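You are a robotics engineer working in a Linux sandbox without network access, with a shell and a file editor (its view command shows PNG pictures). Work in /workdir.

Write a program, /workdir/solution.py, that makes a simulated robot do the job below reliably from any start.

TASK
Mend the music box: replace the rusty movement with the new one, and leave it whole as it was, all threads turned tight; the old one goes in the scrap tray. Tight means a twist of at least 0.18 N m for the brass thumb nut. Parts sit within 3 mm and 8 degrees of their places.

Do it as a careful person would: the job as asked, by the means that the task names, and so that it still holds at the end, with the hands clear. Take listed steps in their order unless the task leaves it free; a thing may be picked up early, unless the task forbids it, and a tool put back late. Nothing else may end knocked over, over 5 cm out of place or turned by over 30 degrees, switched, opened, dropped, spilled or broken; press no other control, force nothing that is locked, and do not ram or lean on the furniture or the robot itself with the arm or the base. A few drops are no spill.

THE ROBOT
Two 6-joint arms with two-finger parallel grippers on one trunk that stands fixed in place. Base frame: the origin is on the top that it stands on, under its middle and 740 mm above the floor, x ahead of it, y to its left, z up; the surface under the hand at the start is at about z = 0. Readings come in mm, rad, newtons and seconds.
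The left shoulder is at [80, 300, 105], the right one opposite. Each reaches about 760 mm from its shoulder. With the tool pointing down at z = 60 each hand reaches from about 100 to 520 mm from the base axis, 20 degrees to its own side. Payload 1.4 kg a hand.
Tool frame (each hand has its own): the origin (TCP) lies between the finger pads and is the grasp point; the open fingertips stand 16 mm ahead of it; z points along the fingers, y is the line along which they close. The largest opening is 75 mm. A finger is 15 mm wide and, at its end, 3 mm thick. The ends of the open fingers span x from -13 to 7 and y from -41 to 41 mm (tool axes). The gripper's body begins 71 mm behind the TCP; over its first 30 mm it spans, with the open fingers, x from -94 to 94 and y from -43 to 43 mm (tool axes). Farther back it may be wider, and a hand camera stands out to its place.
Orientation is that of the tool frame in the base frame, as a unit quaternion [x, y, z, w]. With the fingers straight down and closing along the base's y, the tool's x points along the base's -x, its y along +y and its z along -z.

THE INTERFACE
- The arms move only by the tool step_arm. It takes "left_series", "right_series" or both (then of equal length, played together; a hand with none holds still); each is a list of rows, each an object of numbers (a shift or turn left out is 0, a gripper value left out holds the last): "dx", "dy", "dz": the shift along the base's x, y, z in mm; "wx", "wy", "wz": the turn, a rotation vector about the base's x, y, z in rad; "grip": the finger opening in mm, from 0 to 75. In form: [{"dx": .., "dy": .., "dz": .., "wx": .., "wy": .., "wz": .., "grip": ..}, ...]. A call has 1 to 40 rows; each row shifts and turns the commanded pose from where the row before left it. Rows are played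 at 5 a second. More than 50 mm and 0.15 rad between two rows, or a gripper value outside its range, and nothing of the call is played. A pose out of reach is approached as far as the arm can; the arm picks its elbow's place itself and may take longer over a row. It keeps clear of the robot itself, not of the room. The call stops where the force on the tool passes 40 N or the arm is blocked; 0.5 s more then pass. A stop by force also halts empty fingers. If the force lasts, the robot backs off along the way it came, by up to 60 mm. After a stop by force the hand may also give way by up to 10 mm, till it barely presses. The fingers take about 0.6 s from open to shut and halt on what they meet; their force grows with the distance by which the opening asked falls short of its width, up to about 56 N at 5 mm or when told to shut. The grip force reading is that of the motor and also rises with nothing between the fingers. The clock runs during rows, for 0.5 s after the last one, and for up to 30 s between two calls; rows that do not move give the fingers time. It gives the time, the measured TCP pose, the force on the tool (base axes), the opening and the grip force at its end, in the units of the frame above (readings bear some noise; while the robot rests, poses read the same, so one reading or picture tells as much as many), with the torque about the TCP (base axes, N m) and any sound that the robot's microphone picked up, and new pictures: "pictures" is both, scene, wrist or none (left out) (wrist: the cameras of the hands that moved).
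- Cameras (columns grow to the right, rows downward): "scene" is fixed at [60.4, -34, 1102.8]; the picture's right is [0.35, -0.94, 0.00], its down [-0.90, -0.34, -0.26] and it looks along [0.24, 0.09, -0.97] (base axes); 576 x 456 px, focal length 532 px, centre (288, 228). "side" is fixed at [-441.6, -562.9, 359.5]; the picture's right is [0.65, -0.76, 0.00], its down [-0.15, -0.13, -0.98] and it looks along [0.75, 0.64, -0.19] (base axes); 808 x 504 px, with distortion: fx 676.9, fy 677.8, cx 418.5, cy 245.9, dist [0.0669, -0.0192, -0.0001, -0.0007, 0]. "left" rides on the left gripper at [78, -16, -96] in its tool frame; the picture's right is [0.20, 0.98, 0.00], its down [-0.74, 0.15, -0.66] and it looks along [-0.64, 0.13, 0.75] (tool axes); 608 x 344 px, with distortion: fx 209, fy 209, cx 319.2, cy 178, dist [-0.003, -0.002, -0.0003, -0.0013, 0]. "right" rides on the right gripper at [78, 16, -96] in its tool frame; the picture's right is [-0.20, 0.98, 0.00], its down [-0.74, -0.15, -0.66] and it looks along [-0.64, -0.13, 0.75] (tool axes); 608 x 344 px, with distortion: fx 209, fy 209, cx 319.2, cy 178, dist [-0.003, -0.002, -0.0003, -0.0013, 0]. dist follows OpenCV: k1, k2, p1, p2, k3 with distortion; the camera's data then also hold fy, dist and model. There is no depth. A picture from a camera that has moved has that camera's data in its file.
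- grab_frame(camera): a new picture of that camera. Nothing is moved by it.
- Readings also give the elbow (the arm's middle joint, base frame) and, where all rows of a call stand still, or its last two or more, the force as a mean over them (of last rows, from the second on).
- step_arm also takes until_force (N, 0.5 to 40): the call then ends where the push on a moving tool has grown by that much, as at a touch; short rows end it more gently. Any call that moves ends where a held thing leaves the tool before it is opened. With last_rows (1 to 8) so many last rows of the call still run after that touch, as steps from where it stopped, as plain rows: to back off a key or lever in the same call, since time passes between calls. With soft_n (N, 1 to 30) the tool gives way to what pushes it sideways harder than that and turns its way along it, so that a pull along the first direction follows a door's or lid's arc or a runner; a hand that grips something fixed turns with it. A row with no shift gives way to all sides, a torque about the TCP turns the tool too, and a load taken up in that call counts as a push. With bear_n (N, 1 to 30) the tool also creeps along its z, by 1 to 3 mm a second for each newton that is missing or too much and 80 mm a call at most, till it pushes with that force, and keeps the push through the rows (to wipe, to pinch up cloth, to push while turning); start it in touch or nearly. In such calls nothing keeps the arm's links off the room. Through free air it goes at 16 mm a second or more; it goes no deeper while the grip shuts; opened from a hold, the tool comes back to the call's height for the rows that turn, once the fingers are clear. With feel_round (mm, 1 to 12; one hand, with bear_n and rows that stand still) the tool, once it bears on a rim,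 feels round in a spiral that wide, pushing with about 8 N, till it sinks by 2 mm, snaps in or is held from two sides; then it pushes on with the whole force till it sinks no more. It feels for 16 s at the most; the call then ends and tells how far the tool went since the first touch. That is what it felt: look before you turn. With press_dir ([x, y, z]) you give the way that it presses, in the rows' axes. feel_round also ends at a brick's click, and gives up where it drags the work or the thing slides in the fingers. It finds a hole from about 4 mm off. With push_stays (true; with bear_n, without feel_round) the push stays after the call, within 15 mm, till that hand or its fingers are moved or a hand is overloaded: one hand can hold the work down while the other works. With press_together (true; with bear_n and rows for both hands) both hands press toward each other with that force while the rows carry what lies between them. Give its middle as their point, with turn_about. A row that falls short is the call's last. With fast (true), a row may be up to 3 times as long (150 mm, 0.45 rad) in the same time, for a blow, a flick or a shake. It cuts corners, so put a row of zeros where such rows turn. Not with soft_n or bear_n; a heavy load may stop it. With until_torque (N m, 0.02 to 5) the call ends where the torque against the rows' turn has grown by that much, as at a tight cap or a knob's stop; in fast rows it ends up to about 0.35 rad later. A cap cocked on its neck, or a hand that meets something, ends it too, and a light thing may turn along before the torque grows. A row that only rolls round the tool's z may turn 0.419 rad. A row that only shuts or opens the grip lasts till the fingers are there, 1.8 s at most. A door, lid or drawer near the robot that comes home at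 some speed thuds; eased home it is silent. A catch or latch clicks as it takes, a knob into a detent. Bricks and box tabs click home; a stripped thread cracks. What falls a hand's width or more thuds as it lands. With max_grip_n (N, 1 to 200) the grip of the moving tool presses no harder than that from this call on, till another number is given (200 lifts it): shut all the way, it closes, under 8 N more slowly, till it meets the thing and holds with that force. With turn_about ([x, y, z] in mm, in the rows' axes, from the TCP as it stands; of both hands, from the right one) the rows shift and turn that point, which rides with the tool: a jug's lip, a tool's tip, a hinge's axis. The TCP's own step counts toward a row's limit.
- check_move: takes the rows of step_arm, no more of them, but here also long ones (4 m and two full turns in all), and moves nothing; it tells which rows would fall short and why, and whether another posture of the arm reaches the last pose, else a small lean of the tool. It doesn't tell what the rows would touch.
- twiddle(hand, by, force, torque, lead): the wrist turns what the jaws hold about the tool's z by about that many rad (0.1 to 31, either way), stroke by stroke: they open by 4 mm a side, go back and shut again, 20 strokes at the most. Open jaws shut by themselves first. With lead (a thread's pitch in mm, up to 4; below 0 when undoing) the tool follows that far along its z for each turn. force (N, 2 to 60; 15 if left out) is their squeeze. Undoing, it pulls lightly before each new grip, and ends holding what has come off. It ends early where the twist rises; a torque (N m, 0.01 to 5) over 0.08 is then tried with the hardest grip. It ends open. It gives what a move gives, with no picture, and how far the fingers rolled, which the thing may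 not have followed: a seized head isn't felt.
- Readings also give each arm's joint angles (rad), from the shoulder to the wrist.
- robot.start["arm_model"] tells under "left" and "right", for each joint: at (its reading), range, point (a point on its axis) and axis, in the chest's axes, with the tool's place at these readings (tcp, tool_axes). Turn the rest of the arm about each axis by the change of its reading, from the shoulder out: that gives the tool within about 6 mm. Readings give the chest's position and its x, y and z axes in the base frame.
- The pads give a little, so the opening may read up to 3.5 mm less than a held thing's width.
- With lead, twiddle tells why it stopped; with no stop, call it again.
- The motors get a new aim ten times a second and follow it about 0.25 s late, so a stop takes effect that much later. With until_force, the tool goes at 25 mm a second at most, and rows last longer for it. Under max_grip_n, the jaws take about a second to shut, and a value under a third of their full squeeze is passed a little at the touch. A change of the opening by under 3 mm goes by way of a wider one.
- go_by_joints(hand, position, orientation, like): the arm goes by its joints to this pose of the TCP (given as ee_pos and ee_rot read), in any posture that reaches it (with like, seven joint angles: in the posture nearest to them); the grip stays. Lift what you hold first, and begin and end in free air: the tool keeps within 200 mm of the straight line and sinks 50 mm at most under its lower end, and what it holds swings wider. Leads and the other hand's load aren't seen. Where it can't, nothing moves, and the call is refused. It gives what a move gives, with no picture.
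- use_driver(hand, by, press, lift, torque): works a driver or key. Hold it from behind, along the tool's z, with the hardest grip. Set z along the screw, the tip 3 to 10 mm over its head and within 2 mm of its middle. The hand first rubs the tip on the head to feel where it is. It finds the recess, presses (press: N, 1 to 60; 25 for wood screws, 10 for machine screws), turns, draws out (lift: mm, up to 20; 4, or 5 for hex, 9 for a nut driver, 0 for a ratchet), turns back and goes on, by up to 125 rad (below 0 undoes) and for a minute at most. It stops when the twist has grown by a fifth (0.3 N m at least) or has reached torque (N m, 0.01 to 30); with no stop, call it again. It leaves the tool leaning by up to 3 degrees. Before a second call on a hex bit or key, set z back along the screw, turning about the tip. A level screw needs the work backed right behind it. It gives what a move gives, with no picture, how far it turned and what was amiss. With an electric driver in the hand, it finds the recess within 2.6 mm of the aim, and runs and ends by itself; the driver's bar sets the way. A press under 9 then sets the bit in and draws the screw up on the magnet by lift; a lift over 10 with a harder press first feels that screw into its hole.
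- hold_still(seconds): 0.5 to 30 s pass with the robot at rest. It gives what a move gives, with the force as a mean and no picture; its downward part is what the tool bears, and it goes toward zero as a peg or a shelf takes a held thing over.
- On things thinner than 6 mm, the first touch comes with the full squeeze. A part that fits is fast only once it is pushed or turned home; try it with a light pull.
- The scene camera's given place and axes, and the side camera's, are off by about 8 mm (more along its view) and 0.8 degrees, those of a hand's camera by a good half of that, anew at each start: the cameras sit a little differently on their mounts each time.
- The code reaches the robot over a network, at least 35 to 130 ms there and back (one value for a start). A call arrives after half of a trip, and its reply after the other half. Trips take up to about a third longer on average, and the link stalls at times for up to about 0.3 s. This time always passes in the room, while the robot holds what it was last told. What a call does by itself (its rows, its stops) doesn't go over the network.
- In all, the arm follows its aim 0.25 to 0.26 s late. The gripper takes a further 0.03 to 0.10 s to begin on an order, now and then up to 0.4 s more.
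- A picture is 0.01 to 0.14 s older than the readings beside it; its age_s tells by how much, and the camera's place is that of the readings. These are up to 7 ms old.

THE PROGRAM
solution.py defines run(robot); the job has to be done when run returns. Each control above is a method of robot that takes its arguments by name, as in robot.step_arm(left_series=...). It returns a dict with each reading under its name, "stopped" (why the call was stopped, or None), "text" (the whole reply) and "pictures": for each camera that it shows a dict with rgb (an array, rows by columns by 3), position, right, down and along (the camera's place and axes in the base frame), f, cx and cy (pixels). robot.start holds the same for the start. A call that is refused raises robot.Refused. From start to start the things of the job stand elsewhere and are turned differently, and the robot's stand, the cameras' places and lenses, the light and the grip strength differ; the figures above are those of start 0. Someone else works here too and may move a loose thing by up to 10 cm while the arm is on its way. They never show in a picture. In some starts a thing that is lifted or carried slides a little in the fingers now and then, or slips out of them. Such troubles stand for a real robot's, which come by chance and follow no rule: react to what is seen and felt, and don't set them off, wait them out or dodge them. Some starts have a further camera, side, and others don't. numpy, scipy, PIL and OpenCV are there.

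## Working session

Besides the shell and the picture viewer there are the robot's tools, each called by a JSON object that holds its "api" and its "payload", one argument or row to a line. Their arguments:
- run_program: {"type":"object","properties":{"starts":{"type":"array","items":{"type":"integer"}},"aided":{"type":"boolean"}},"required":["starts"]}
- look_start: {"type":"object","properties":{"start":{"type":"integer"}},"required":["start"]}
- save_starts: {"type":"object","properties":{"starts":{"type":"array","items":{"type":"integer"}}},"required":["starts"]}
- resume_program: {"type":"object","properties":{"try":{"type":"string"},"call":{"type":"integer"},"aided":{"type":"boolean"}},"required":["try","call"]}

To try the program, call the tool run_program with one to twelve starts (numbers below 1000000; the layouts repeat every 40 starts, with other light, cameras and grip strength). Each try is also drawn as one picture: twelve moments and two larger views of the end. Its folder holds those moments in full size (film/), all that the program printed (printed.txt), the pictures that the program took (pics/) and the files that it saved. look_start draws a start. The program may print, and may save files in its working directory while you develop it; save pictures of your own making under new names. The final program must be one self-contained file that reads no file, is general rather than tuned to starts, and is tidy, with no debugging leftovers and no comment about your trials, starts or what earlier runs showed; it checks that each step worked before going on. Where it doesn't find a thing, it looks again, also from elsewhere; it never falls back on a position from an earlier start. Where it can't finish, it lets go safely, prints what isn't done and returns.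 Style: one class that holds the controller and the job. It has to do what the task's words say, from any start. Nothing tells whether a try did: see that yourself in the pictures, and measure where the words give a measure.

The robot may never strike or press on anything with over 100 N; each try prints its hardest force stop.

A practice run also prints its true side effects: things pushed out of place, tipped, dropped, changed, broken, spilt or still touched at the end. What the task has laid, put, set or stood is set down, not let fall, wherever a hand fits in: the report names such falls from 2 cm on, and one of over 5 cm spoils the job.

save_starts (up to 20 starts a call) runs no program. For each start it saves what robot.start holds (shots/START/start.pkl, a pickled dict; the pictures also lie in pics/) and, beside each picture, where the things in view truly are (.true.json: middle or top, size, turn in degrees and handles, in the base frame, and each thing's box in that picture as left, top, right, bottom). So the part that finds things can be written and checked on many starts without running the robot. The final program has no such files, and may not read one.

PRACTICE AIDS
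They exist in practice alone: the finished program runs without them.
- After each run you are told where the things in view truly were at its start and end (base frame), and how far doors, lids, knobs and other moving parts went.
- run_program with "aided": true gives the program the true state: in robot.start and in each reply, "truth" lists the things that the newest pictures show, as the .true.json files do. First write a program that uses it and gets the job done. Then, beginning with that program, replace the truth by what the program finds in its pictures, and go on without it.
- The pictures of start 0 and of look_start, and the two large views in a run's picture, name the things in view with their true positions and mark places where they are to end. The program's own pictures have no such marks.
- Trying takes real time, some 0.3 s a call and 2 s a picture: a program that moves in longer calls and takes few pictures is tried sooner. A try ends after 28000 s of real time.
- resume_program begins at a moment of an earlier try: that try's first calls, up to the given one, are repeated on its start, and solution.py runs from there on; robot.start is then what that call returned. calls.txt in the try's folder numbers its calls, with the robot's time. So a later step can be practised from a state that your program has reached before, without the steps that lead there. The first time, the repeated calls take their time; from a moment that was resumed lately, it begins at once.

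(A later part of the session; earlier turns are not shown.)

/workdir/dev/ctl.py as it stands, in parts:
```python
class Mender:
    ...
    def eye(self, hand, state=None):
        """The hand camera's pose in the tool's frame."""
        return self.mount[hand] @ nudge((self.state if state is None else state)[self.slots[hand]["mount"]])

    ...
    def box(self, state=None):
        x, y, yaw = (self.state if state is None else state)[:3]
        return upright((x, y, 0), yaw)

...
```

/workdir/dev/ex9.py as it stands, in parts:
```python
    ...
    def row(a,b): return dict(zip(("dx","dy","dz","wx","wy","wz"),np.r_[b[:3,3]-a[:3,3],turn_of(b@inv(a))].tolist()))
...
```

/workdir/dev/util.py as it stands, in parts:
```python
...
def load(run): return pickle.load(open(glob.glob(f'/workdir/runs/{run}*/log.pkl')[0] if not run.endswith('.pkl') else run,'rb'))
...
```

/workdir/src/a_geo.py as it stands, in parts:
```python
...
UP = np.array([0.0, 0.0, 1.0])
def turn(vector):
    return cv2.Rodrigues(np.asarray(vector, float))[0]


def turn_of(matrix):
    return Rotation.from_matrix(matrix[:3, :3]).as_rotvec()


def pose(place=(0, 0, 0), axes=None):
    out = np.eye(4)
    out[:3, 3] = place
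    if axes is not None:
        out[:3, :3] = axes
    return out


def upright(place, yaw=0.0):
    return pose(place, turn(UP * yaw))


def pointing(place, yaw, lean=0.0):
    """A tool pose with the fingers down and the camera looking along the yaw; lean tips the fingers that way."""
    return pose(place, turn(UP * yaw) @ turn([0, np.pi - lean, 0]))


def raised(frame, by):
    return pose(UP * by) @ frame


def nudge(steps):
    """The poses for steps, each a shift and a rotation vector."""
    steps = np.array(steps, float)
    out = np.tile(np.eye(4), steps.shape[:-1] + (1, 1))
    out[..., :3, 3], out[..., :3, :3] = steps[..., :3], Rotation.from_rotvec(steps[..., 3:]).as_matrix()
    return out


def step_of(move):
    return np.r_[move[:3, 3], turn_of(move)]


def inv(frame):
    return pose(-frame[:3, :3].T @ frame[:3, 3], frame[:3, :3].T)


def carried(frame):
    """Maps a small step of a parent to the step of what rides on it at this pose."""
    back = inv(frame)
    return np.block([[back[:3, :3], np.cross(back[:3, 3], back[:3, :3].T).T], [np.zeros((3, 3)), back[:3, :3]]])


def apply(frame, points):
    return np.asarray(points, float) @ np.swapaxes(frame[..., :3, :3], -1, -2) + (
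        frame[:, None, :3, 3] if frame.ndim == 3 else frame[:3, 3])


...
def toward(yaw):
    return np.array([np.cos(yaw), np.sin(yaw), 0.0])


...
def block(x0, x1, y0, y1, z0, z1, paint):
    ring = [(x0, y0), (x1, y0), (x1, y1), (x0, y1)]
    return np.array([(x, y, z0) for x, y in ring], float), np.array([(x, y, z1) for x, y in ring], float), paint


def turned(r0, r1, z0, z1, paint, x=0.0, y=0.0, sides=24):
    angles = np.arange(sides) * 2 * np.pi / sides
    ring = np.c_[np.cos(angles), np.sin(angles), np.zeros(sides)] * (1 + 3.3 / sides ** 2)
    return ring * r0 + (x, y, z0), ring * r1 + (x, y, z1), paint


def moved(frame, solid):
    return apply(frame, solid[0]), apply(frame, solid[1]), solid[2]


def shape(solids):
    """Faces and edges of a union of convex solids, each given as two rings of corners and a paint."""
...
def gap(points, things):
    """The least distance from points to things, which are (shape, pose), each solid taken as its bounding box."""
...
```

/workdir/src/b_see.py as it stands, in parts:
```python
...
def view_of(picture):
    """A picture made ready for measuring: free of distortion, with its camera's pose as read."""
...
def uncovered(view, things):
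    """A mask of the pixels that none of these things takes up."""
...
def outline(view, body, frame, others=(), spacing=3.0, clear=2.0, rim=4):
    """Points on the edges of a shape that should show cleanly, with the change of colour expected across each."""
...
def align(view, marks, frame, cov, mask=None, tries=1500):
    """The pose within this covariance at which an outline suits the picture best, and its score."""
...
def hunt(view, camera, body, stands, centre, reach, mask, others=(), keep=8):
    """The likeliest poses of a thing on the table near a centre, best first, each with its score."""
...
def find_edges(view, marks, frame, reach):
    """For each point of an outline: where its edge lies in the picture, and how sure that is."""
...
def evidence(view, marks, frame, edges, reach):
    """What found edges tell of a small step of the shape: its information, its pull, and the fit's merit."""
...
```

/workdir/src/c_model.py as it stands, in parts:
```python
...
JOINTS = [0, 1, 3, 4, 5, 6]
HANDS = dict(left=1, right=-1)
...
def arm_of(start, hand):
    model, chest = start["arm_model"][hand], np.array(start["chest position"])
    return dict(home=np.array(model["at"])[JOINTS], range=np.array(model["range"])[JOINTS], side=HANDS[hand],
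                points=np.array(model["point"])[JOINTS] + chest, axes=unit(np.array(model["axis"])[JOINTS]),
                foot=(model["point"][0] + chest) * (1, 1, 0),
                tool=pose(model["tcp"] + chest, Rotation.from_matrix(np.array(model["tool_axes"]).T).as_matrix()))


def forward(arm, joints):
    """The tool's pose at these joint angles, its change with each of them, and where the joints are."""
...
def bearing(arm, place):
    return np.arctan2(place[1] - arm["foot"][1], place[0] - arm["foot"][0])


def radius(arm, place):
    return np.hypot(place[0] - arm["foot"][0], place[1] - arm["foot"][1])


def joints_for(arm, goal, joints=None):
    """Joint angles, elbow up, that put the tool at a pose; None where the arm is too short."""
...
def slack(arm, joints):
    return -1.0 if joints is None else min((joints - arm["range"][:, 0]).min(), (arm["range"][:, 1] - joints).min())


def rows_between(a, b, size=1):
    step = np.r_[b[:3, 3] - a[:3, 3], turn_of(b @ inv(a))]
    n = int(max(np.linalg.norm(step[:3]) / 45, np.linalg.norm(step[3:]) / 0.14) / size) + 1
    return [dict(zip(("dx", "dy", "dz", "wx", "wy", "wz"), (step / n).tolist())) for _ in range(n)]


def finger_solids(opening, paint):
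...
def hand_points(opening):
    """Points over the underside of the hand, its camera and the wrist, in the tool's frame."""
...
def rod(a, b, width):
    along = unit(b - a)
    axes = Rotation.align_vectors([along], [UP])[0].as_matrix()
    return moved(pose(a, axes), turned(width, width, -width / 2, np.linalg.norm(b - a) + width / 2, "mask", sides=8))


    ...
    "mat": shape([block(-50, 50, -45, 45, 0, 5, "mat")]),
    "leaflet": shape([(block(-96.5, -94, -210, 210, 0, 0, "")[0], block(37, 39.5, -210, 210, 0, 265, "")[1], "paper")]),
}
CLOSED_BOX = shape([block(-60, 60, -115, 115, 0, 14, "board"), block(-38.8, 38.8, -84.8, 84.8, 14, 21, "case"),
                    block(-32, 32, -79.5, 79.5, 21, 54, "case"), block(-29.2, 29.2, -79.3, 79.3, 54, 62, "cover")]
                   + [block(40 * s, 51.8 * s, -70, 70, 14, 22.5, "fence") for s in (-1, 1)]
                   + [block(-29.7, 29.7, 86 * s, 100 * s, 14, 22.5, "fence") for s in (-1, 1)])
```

View /workdir/v/a.png

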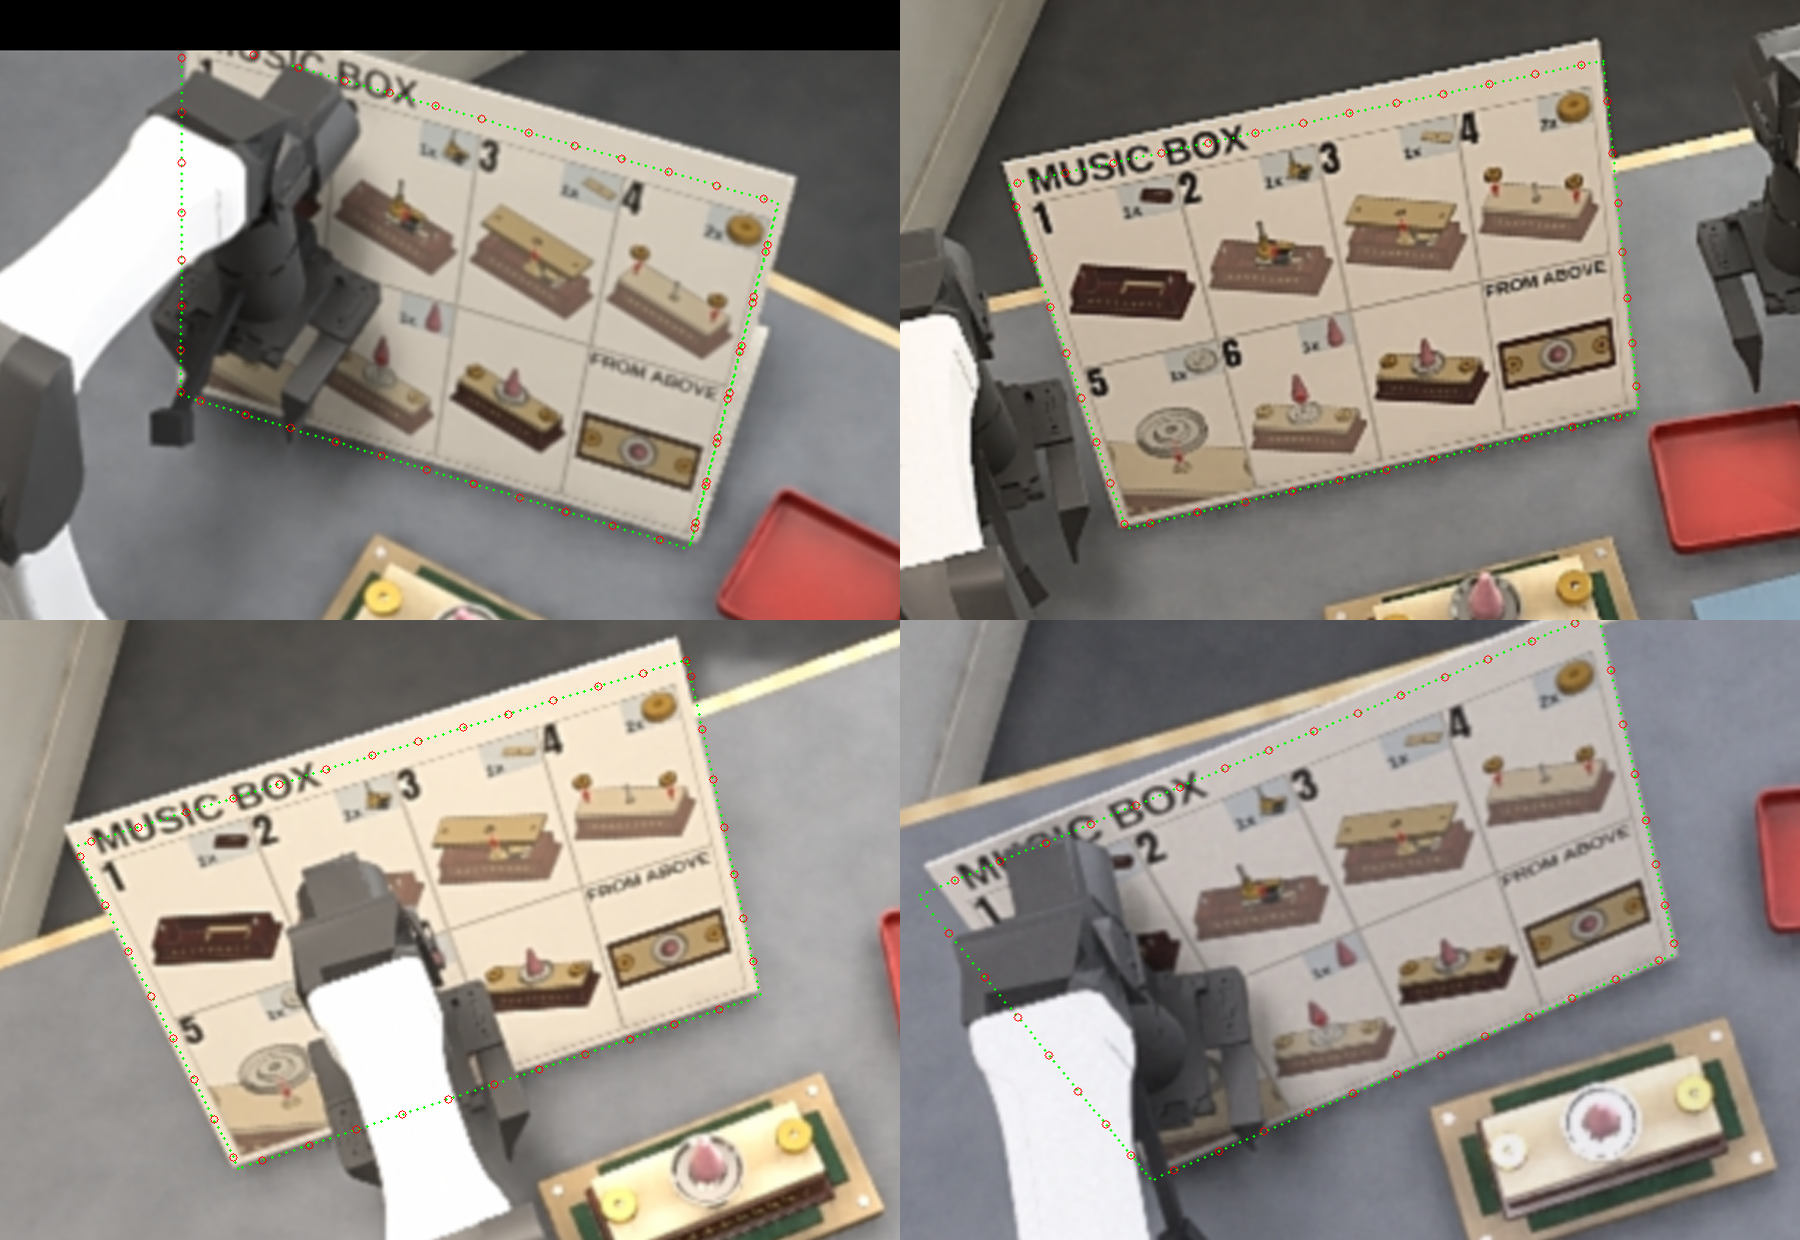

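```bash
cd /workdir; sed -i 's/block(37, 39.5, -210, 210, 0, 265, "")/block(54, 56.5, -210, 210, 0, 265, "")/' src/c_model.py
python3 - <<'E'
import pickle
print(set(tuple(round(v/15)*15 for v in pickle.load(open(f'/workdir/shots/{s}/start.pkl','rb'))[h+'_ee_pos']) for s in range(40) for h in('left','right')))
print([ (s,pickle.load(open(f'/workdir/shots/{s}/start.pkl','rb'))['left_ee_pos']) for s in (38,17,31,16)])
E
cat >> src/c_model.py <<'E'
FIXTURES = shape([turned(52, 52, 0, 30, "mask"), turned(30, 30, 30, 130, "mask")])

# How a part is held: the grasp point on it, the opening to come with, the squeeze, and the width that then reads.
GRIPS = {"cone": ((0, 0, 19), 46, 20, 23.1), "dish": ((0, 0, 19), 72, 20, 52.6), "nut": ((0, 0, 19.5), 40, 30, 24.7),
         "cover": ((0, 0, 18.5), 75, 25, 57.5), "movement": ((-12.5, 0, 42), 34, 35, 11.1)}
ROUND = ("cone", "dish", "nut")

# Where a part belongs: what it sits on, its pose there, its play, and the heights at which it has to find its way in.
POCKET = upright((0, -12.5, 8), -np.pi / 2)
SEATS = {"rusty movement": ("case", POCKET, 0.7, (32, 7.5)),
         "new movement": ("case", POCKET, 0.7, (32, 7.5)),
         "cover": ("case", pose((0, 0, 40)), 0.5, (42, 19)),
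         "left nut": ("case", pose((0, 67, 48)), 0.2, (11,)),
         "right nut": ("case", pose((0, -67, 48)), 0.2, (11,)),
         "dish": ("spindle", pose((-12.5, 0, 41.5)), 0.5, (32.5,)),
         "cone": ("spindle", pose((-12.5, 0, 53.5)), 0.3, (20.5,))}
PITCH, TURNS, THREAD = 0.8, 6.0, 5.0

# What the fixed cameras look for: its shape, the middle and half widths of the area, and the yaws to try.
SURVEY = {"board": (CLOSED_BOX, (270, 0, 0), (220, 380), np.arange(-1.56, 1.57, 0.13)),
          "tray": (SHAPES["tray"], (280, 0, 0), (280, 420), np.arange(-1.6, 1.5, 0.2)),
          "mat": (SHAPES["mat"], (250, 0, 0), (280, 420), np.arange(-1.6, 1.5, 0.2)),
          "leaflet": (SHAPES["leaflet"], (550, 0, 0), (220, 380), np.arange(-0.6, 0.61, 0.06)),
          "new movement": (SHAPES["new movement"], (240, 0, 0), (265, 420), np.arange(16) * np.pi / 8)}

# The estimate has six numbers for each of these: joint errors, joint play, and the poses of cameras and things.
NAMES = [hand + part for hand in HANDS for part in ("", " play", " camera")] + ["scene camera", "side camera", *SHAPES]
SLOT = {name: slice(6 * n, 6 * n + 6) for n, name in enumerate(NAMES)}
SIZE = 6 * len(NAMES)
PLAY = 0.003
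SEEN = 0.3


def kind(name):
    return name.split()[-1]


def points_on(body):
    ends = body["ends"]
    points = np.vstack([ends[:, 0] + (ends[:, 1] - ends[:, 0]) * share for share in np.arange(0, 1, 0.1)])
    return points[np.unique(np.round(points / 7), axis=0, return_index=True)[1]]


POINTS = {name: points_on(body) for name, body in SHAPES.items()}
E
cat > src/d_ctl.py <<'E'


class Mender:
    """Keeps one estimate of the arms' errors and of where everything is, and does the job by it."""

    def __init__(self, robot):
        self.robot = robot
        self.now = robot.start
        self.arms = {hand: arm_of(robot.start, hand) for hand in HANDS}
        self.joints = {hand: self.read_joints(hand) for hand in HANDS}
        self.aim = {hand: self.read_pose(hand) for hand in HANDS}
        self.sag = {hand: np.zeros(6) for hand in HANDS}
        self.drag = {hand: np.array([0.005, 0.007, 0.009, 0.005, 0.004, 0.005]) for hand in HANDS}
        self.state, self.cov = np.zeros(SIZE), np.zeros((SIZE, SIZE))
        self.frames, self.parent = {}, {}
        self.active, self.calibrated, self.unsure = None, set(), {"new movement", "tray"}
        self.spindle = "rusty movement"
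        for hand in HANDS:
            self.loosen(hand, [0.035] * 6)
            self.loosen(hand + " play", [PLAY] * 6)
        for camera, picture in robot.start["pictures"].items():
            frame = view_of(picture)["frame"]
            if camera in HANDS:
                self.enter(camera + " camera", camera, inv(self.read_pose(camera)) @ frame, [3, 3, 6] + [0.008] * 3)
            else:
                self.enter(camera + " camera", None, frame, [8, 8, 15] + [0.014] * 3)

    # ------------------------------------------------------------ the estimate

    def read_pose(self, hand):
        return pose(self.now[hand + "_ee_pos"], Rotation.from_quat(self.now[hand + "_ee_rot"]).as_matrix())

    def read_joints(self, hand):
        read = np.array(self.now[hand + "_joint angles"])[JOINTS]
        finer = joints_for(self.arms[hand], self.read_pose(hand), read)
        return read if finer is None else finer

    def opening(self, hand):
        return float(self.now[hand + "_grip_width"])

    def take(self, reply):
        """Takes over the readings of a reply; what is known of the joints' play fades as they move."""
        self.now = reply
        for hand in HANDS:
            joints, keep = self.read_joints(hand), np.ones(SIZE)
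            keep[SLOT[hand + " play"]] = np.exp(-np.abs(joints - self.joints[hand]) / 0.3)
            self.state *= keep
            self.cov = self.cov * np.outer(keep, keep) + np.diag((1 - keep ** 2) * PLAY ** 2)
            self.joints[hand] = joints
        return reply

    def offset(self, hand):
        return self.state[SLOT[hand]] + self.state[SLOT[hand + " play"]]

    def where(self, name):
        """The true pose of a hand, camera or thing, and its change with the estimate."""
        change = np.zeros((6, SIZE))
        if name is None:
            return np.eye(4), change
        if name in HANDS:
            frame, rates, _ = forward(self.arms[name], self.joints[name] + self.offset(name))
            change[:, SLOT[name]] = change[:, SLOT[name + " play"]] = carried(pose(axes=frame[:3, :3])) @ rates
            return frame, change
        base, change = self.where(self.parent[name])
        change = carried(self.frames[name]) @ change
        change[:, SLOT[name]] += np.eye(6)
        return base @ self.frames[name], change

    def at(self, name):
        return self.where(name)[0]

    def relative(self, name, base):
        (frame, change), (origin, origin_change) = self.where(name), self.where(base)
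        frame = inv(origin) @ frame
        return frame, change - carried(frame) @ origin_change

    def root(self, name):
        return name if self.parent.get(name) is None else self.root(self.parent[name])

    def held(self, hand):
        return next((name for name in SHAPES if self.parent.get(name) == hand), None)

    def loosen(self, name, spread):
        self.cov[SLOT[name], SLOT[name]] += np.diag(np.square(spread))

    def enter(self, name, parent, frame, spread):
        """Puts a thing into the estimate afresh."""
        self.frames[name], self.parent[name] = frame, parent
        self.cov[SLOT[name]] = self.cov[:, SLOT[name]] = 0
        self.loosen(name, spread)

    def attach(self, name, parent, spread):
        """From now on a thing rides on another, where it is now, give or take the spread."""
        self.frames[name], change = self.relative(name, parent)
        self.parent[name] = parent
        self.cov[SLOT[name]] = change @ self.cov
        self.cov[:, SLOT[name]] = self.cov @ change.T
        self.loosen(name, spread)

    def learn(self, name, base, measured, information, pull=0.0):
        """A Kalman step on the measured pose of one thing in the frame of another."""
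        total = np.zeros(SIZE)
        for _ in range(2):
            frame, change = self.relative(name, base)
            gain = self.cov @ change.T @ np.linalg.inv(np.eye(6) + information @ change @ self.cov @ change.T)
            step = gain @ (pull + information @ (step_of(inv(frame) @ measured) + change @ total)) - total
            total += step
            self.state += step
            self.frames = {other: frame @ nudge(step[SLOT[other]]) for other, frame in self.frames.items()}
        self.cov = self.cov - gain @ information @ change @ self.cov
        self.cov = (self.cov + self.cov.T) / 2

    def know(self, name, base, frame, spread):
        self.learn(name, base, frame, np.diag(1 / np.square(spread)))

    # ------------------------------------------------------------ seeing

    def picture(self, camera):
        return view_of(self.robot.grab_frame(camera=camera)["pictures"][camera])

    def robot_shape(self, hands=HANDS):
        solids = []
        for hand in hands:
            frame, _, joints = forward(self.arms[hand], self.joints[hand] + self.offset(hand))
            chain = [self.arms[hand]["foot"], joints[1], joints[2], joints[3], joints[5]]
            solids += [rod(a, b, 42) for a, b in zip(chain, chain[1:])]
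            solids.append(moved(frame, block(-110, 20, -70, 70, -140, 0, "mask")))
        return shape(solids)

    def scenery(self, camera, without=()):
        """What a camera should see, as (shape, pose in the camera); the robot comes first."""
        back = inv(self.at(camera + " camera"))
        if camera in HANDS:
            own = shape(finger_solids(self.opening(camera), "mask")), back @ self.at(camera)
        else:
            own = self.robot_shape(), back
        return [own, (FIXTURES, back)] + [(SHAPES[name], back @ self.at(name))
                                          for name in SHAPES if name in self.frames and name not in without]

    def marks(self, camera, view, name, spacing=3.0, clear=2.0):
        return outline(view, SHAPES[name], self.relative(name, camera + " camera")[0], self.scenery(camera, [name]),
                       spacing, clear)

    def measure(self, camera, view, name):
        """Fits a thing to a picture and learns from it. Gives the fit's merit, or None if the thing isn't in view."""
        guess, change = self.relative(name, camera + " camera")
        cov, others = change @ self.cov @ change.T, self.scenery(camera, [name])
        rough = self.marks(camera, view, name, 2.0 if kind(name) in ROUND else 5.0, 1.0)
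        if len(rough["points"]) < 10:
            return None
        if name == "board":
            for rider in [other for other in ("case", "cover") if self.root(other) == name]:
                more = self.marks(camera, view, rider, 5.0, 1.0)
                more["points"] = apply(self.relative(rider, name)[0], more["points"])
                rough = {key: np.concatenate([rough[key], more[key]], -2) for key in rough}
        frame = align(view, rough, guess, cov)[0]
        for reach in (3, 2):
            marks = outline(view, SHAPES[name], frame, others)
            if len(marks["points"]) < 8:
                return None
            edges = find_edges(view, marks, frame, reach)
            for _ in range(3):
                information, pull, merit = evidence(view, marks, frame, edges, reach)
                measured, off = frame, step_of(inv(guess) @ frame)
                frame = guess @ nudge(cov @ np.linalg.solve(np.eye(6) + information @ cov, pull + information @ off))
        if merit > SEEN:
            self.learn(name, camera + " camera", measured, information, pull)
        return merit

    def look(self, hand, *names):
        """Measures the box, what is on it or in the hand, and the named things; gives the merits."""
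        view = self.picture(hand)
        self.loosen(hand + " play", [PLAY / 2] * 6)
        if self.held(hand):
            self.loosen(self.held(hand), [0.3, 0.3, 0.3, 0.008, 0.008, 0.008])
        names = [name for name in SHAPES if name in self.frames and (self.root(name) in ("board", hand) or name in names)]
        self.view = view
        return {name: self.measure(hand, view, name) or 0.0 for name in names}

    def spot(self, camera, view, name, body, centre, reach, yaws, least):
        """Looks for a thing standing on the table and enters it where it shows best, if it shows well enough."""
        clear = self.scenery(camera, [name, "mat"])
        found = hunt(view, self.at(camera + " camera"), body, [upright((0, 0, 0), yaw) for yaw in yaws],
                     np.array(centre, float), np.array(reach, float), uncovered(view, clear), self.scenery(camera, [name]))
        if not found or found[0][0] < least:
            return False
        frame = found[0][1]
        rough = name != "mat" and "mat" in self.frames and gap(apply(frame, POINTS[name]), [self.thing("mat")]) < 8
        self.enter(name, None, frame, [300, 300] + ([3, 0.07, 0.07] if rough and name in SEATS else [0.1, 0.002, 0.002]) + [1])
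        near = 3 if camera in HANDS else 5
        self.know(name, camera + " camera", inv(self.at(camera + " camera")) @ frame, [near, near, np.inf, np.inf, np.inf, 0.06])
        return True

    def survey(self, views):
        for camera, view in views.items():
            for name, search in SURVEY.items():
                if name not in self.frames:
                    self.spot(camera, view, name, *search, 0.2 if name == "leaflet" else 0.35)
                    if name == "board" and name in self.frames:
                        self.enter("case", "board", pose((0, 0, 14)), [0.8, 0.8, 0.05, 0.001, 0.001, 0.01])
                        for part in SEATS:
                            if part != "new movement":
                                self.enter(part, *self.seat(part), self.play_of(part))
        return [name for name in SURVEY if name not in self.frames]

    def calibrate(self, hand):
        """Learns where the hand's camera sits from the fingers' outline, then the arm's errors from views of the box."""
        for opening in (20, 50, 75):
            self.jaws(hand, opening)
            view, body = self.picture(hand), shape(finger_solids(self.opening(hand), "finger"))
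            guess, change = self.relative(hand, hand + " camera")
            cov = change @ self.cov @ change.T
            frame = align(view, outline(view, body, guess, spacing=5), guess, cov, tries=3000)[0]
            for reach in (4, 3, 2):
                marks = outline(view, body, frame)
                edges = find_edges(view, marks, frame, reach)
                for _ in range(3):
                    information, pull, merit = evidence(view, marks, frame, edges, reach)
                    measured, off = frame, step_of(inv(guess) @ frame)
                    frame = guess @ nudge(cov @ np.linalg.solve(np.eye(6) + information @ cov, pull + information @ off))
            if merit > SEEN:
                self.learn(hand, hand + " camera", measured, information, pull)
        good = 0
        for swing, back in ((0, 130), (0.9, 60), (-0.9, 40), (0.4, 100), (-0.4, 100), (0, 200)):
            if good < 3 and self.peek(hand, self.at("board")[:3, 3], swing, back, 170):
                good += self.look(hand)["board"] > SEEN
        if good < 2:
            raise RuntimeError("the %s hand can't make out the box" % hand)
        self.calibrated.add(hand)

    def peek(self, hand, place, swing, back, height):
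        """Brings the hand to where its camera sees a place, from as near as it can. Tells whether it could."""
        for distance in range(back, back + 200, 30):
            for yaw in bearing(self.arms[hand], place) + swing * np.array([1, 0.5]):
                tool = pointing(place * (1, 1, 0) - toward(yaw) * distance + UP * height, yaw)
                joints = self.reach(hand, tool, 0.3)
                if joints is not None and radius(self.arms[hand], tool[:3, 3]) > 130 and self.room(hand, [joints]) > 15:
                    self.travel(hand, tool, lean=0.3)
                    return True
        return False

    # ------------------------------------------------------------ moving

    def play(self, hand, path, grip=None, rest=0, free=False, **options):
        """Commands a path of joint angles, ahead of it by the joints' sag and drag, which free moves teach."""
        arm, size = self.arms[hand], 3 if options.get("fast") else 1
        way, last, aim, rows = np.zeros(6), self.joints[hand], self.aim[hand], []
        for joints in path:
            way, last = np.clip(way + (joints - last) / 0.003, -1, 1), joints
            ahead = joints + self.sag[hand] + self.drag[hand] * way
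            before, aim = aim, forward(arm, np.clip(ahead, *(arm["range"] + (0.005, -0.005)).T))[0]
            rows += rows_between(before, aim, size)
        rows += [dict(dx=0.0) for _ in range(rest)]
        if grip is not None:
            rows[0]["grip"] = float(grip)
        for n in range(0, len(rows), 40):
            reply = self.take(self.robot.step_arm(**{hand + "_series": rows[n:n + 40]}, **options))
            if reply["stopped"] or "out of reach" in reply["text"]:
                self.aim[hand] = self.read_pose(hand)
                if "until_torque" in options:
                    return False
                raise RuntimeError("a move ended early: %s" % (reply["stopped"] or "out of reach"))
        self.aim[hand] = aim
        if free:
            miss = np.clip(last - self.joints[hand], -0.02, 0.02) * (np.abs(way) > 0.99)
            self.sag[hand] = self.sag[hand] + 0.6 * miss
            self.drag[hand] = np.clip(self.drag[hand] + 0.12 * miss * way, 0.002, 0.03)
        return True

    def jaws(self, hand, opening, force=200):
        """Works the fingers with the command back on the arm, so that the hand doesn't creep meanwhile."""
        before, self.aim[hand] = self.aim[hand], forward(self.arms[hand], self.joints[hand] + self.sag[hand])[0]
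        rows = rows_between(before, self.aim[hand]) + [dict(grip=float(opening))]
        self.take(self.robot.step_arm(**{hand + "_series": rows}, max_grip_n=force))
        return self.opening(hand)

    def reach(self, hand, goal, lean=0.0, margin=0.03):
        """Motor angles for a true tool pose; the fingers may lean outward by so much where the wrist needs it."""
        arm = self.arms[hand]
        axis = toward(bearing(arm, goal[:3, 3]) - np.pi / 2)
        for angle in np.arange(0, lean + 0.01, 0.05):
            tool = pose(goal[:3, 3], turn(axis * angle) @ goal[:3, :3])
            if np.linalg.norm(apply(tool, (-44, 0, -230)) - arm["foot"] - UP * 105) < 560:
                joints = joints_for(arm, tool)
                if joints is not None and slack(arm, joints - self.offset(hand)) > margin:
                    return joints - self.offset(hand)
        return None

    def between(self, hand, a, b, pace=30.0):
        """Joint angles from a to b, one set for each row."""
        shift = forward(self.arms[hand], a)[0] - forward(self.arms[hand], b)[0]
        n = int(max(np.linalg.norm(shift[:3, 3]), np.abs(b - a).max() * 280) / pace) + 1
        return list(np.linspace(a, b, n + 1)[1:])

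    def line(self, hand, a, b, pace, lean=0.0):
        """Joint angles along a straight line between two true poses."""
        shift, swing = b[:3, 3] - a[:3, 3], turn_of(b @ inv(a))
        n = int(max(np.linalg.norm(shift), np.linalg.norm(swing) * 200) / pace) + 1
        path = [self.reach(hand, pose(a[:3, 3] + shift * s, turn(swing * s) @ a[:3, :3]), lean, 0.0)
                for s in np.arange(1, n + 1) / n]
        if any(joints is None for joints in path):
            raise RuntimeError("a straight move is out of reach")
        return path

    def slide(self, hand, *goals, pace=6.0, lean=0.0, **options):
        """Moves straight from one true pose to the next."""
        poses = [self.at(hand), *goals]
        self.play(hand, sum((self.line(hand, a, b, pace, lean) for a, b in zip(poses, goals)), []), rest=1, **options)

    def miss(self, hand, goal):
        """How far the tool is off a pose: sideways, in height, and turned."""
        here = self.at(hand)
        shift = here[:3, 3] - goal[:3, 3]
        return np.hypot(*shift[:2]), shift[2], np.linalg.norm(turn_of(here @ inv(goal)))

    def settle(self, hand, goal, within, tries=4):
        """Brings the tool onto a true pose, each time from the same side, so that friction acts alike."""
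        back = np.array([0.007, -0.013, -0.015, 0.012, 0.008 * HANDS[hand], 0.012])
        for _ in range(tries):
            aside, above, turned_by = self.miss(hand, goal)
            if aside < within and abs(above) < 2 * within and turned_by < within / 60:
                break
            want = self.line(hand, goal, goal, 1, 0.1)[0]
            self.play(hand, [want + back * share for share in (1, 1, 0.6, 0.3, 0.1, 0)], rest=1, free=True)

    def thing(self, name):
        return SHAPES[name], self.at(name)

    def obstacles(self, hand, without=()):
        """All that a hand has to keep clear of."""
        other = next(name for name in HANDS if name != hand)
        feet = shape([moved(pose(arm["foot"]), solid) for arm in self.arms.values()
                      for solid in (block(-35, 35, -35, 35, 0, 130, "mask"), block(-35, 35, -100, 100, 0, 4, "mask"))]
                     + [block(-900, 900, -900, 900, -90, -15, "mask")])
        return [(FIXTURES, np.eye(4)), (feet, np.eye(4)), (self.robot_shape([other]), np.eye(4))] + [
            self.thing(name) for name in SHAPES
            if name in self.frames and self.root(name) not in (hand, *without) and name not in without]

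    def room(self, hand, path, opening=75):
        """The least distance of the hand and its load from anything along a path."""
        points, name = hand_points(opening), self.held(hand)
        if name:
            points = np.vstack([points, apply(self.frames[name], POINTS[name])])
        frames = np.array([forward(self.arms[hand], joints + self.offset(hand))[0] for joints in path])
        return gap(apply(frames, points), self.obstacles(hand))

    def travel(self, hand, goal, grip=None, lean=0.0):
        """Goes up, across and down to a true pose, no higher than is needed to clear everything."""
        here, opening, best = self.at(hand), max(self.opening(hand), grip or 0), None
        if self.reach(hand, goal, lean, 0.0) is None:
            raise RuntimeError("a pose is out of reach")
        for height in np.arange(max(here[2, 3], goal[2, 3]), 280, 12):
            tops = [raised(frame, height - frame[2, 3]) for frame in (here, goal)]
            a, b = (self.reach(hand, top, 0.7, 0.0) for top in tops)
            if a is None or b is None:
                break
            tucked = np.r_[(a[0] + b[0]) / 2, -0.25, 1.75, 1.45, 1.57, (a[5] + b[5]) / 2]
            for cost, across in ((0, self.between(hand, a, b)),
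                                 (3, self.between(hand, a, tucked) + self.between(hand, tucked, b))):
                room = min(self.room(hand, across, opening), 14) - cost - height / 100
                if best is None or room > best[0]:
                    best = (room, tops, across)
            if best[0] > 13.9 - height / 100 - 0.12:
                break
        if best is None:
            raise RuntimeError("there is no way to a pose")
        _, tops, across = best
        up = self.line(hand, here, tops[0], 20, 0.7) if tops[0][2, 3] > here[2, 3] + 1 else []
        down = self.line(hand, tops[1], goal, 15, 0.7) if tops[1][2, 3] > goal[2, 3] + 1 else []
        self.play(hand, up + up[-1:] + across + across[-1:] * bool(down) + down, grip=grip, rest=1, free=True)

    def park(self, hand):
        arm = self.arms[hand]
        self.travel(hand, pointing(arm["foot"] + toward(0.9 * arm["side"]) * 200 + UP * 150, 0.9 * arm["side"]), lean=0.3)

    def use(self, hand):
        """Gives the work to a hand: the other one gets out of its way."""
        if self.active not in (hand, None):
            self.park(self.active)
        self.active = hand
        if hand not in self.calibrated:
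            self.calibrate(hand)
E
```

```text
{(405, 300, 105), (300, 300, 135), (405, -300, 120), (390, 300, 105), (405, 300, 120), (390, -300, 120), (300, 300, 120), (390, 300, 120), (390, 225, 120)}
[(38, [304.4, 296.0, 132.9]), (17, [304.7, 296.4, 127.6]), (31, [304.7, 296.8, 130.2]), (16, [304.8, 296.8, 129.5])]
```

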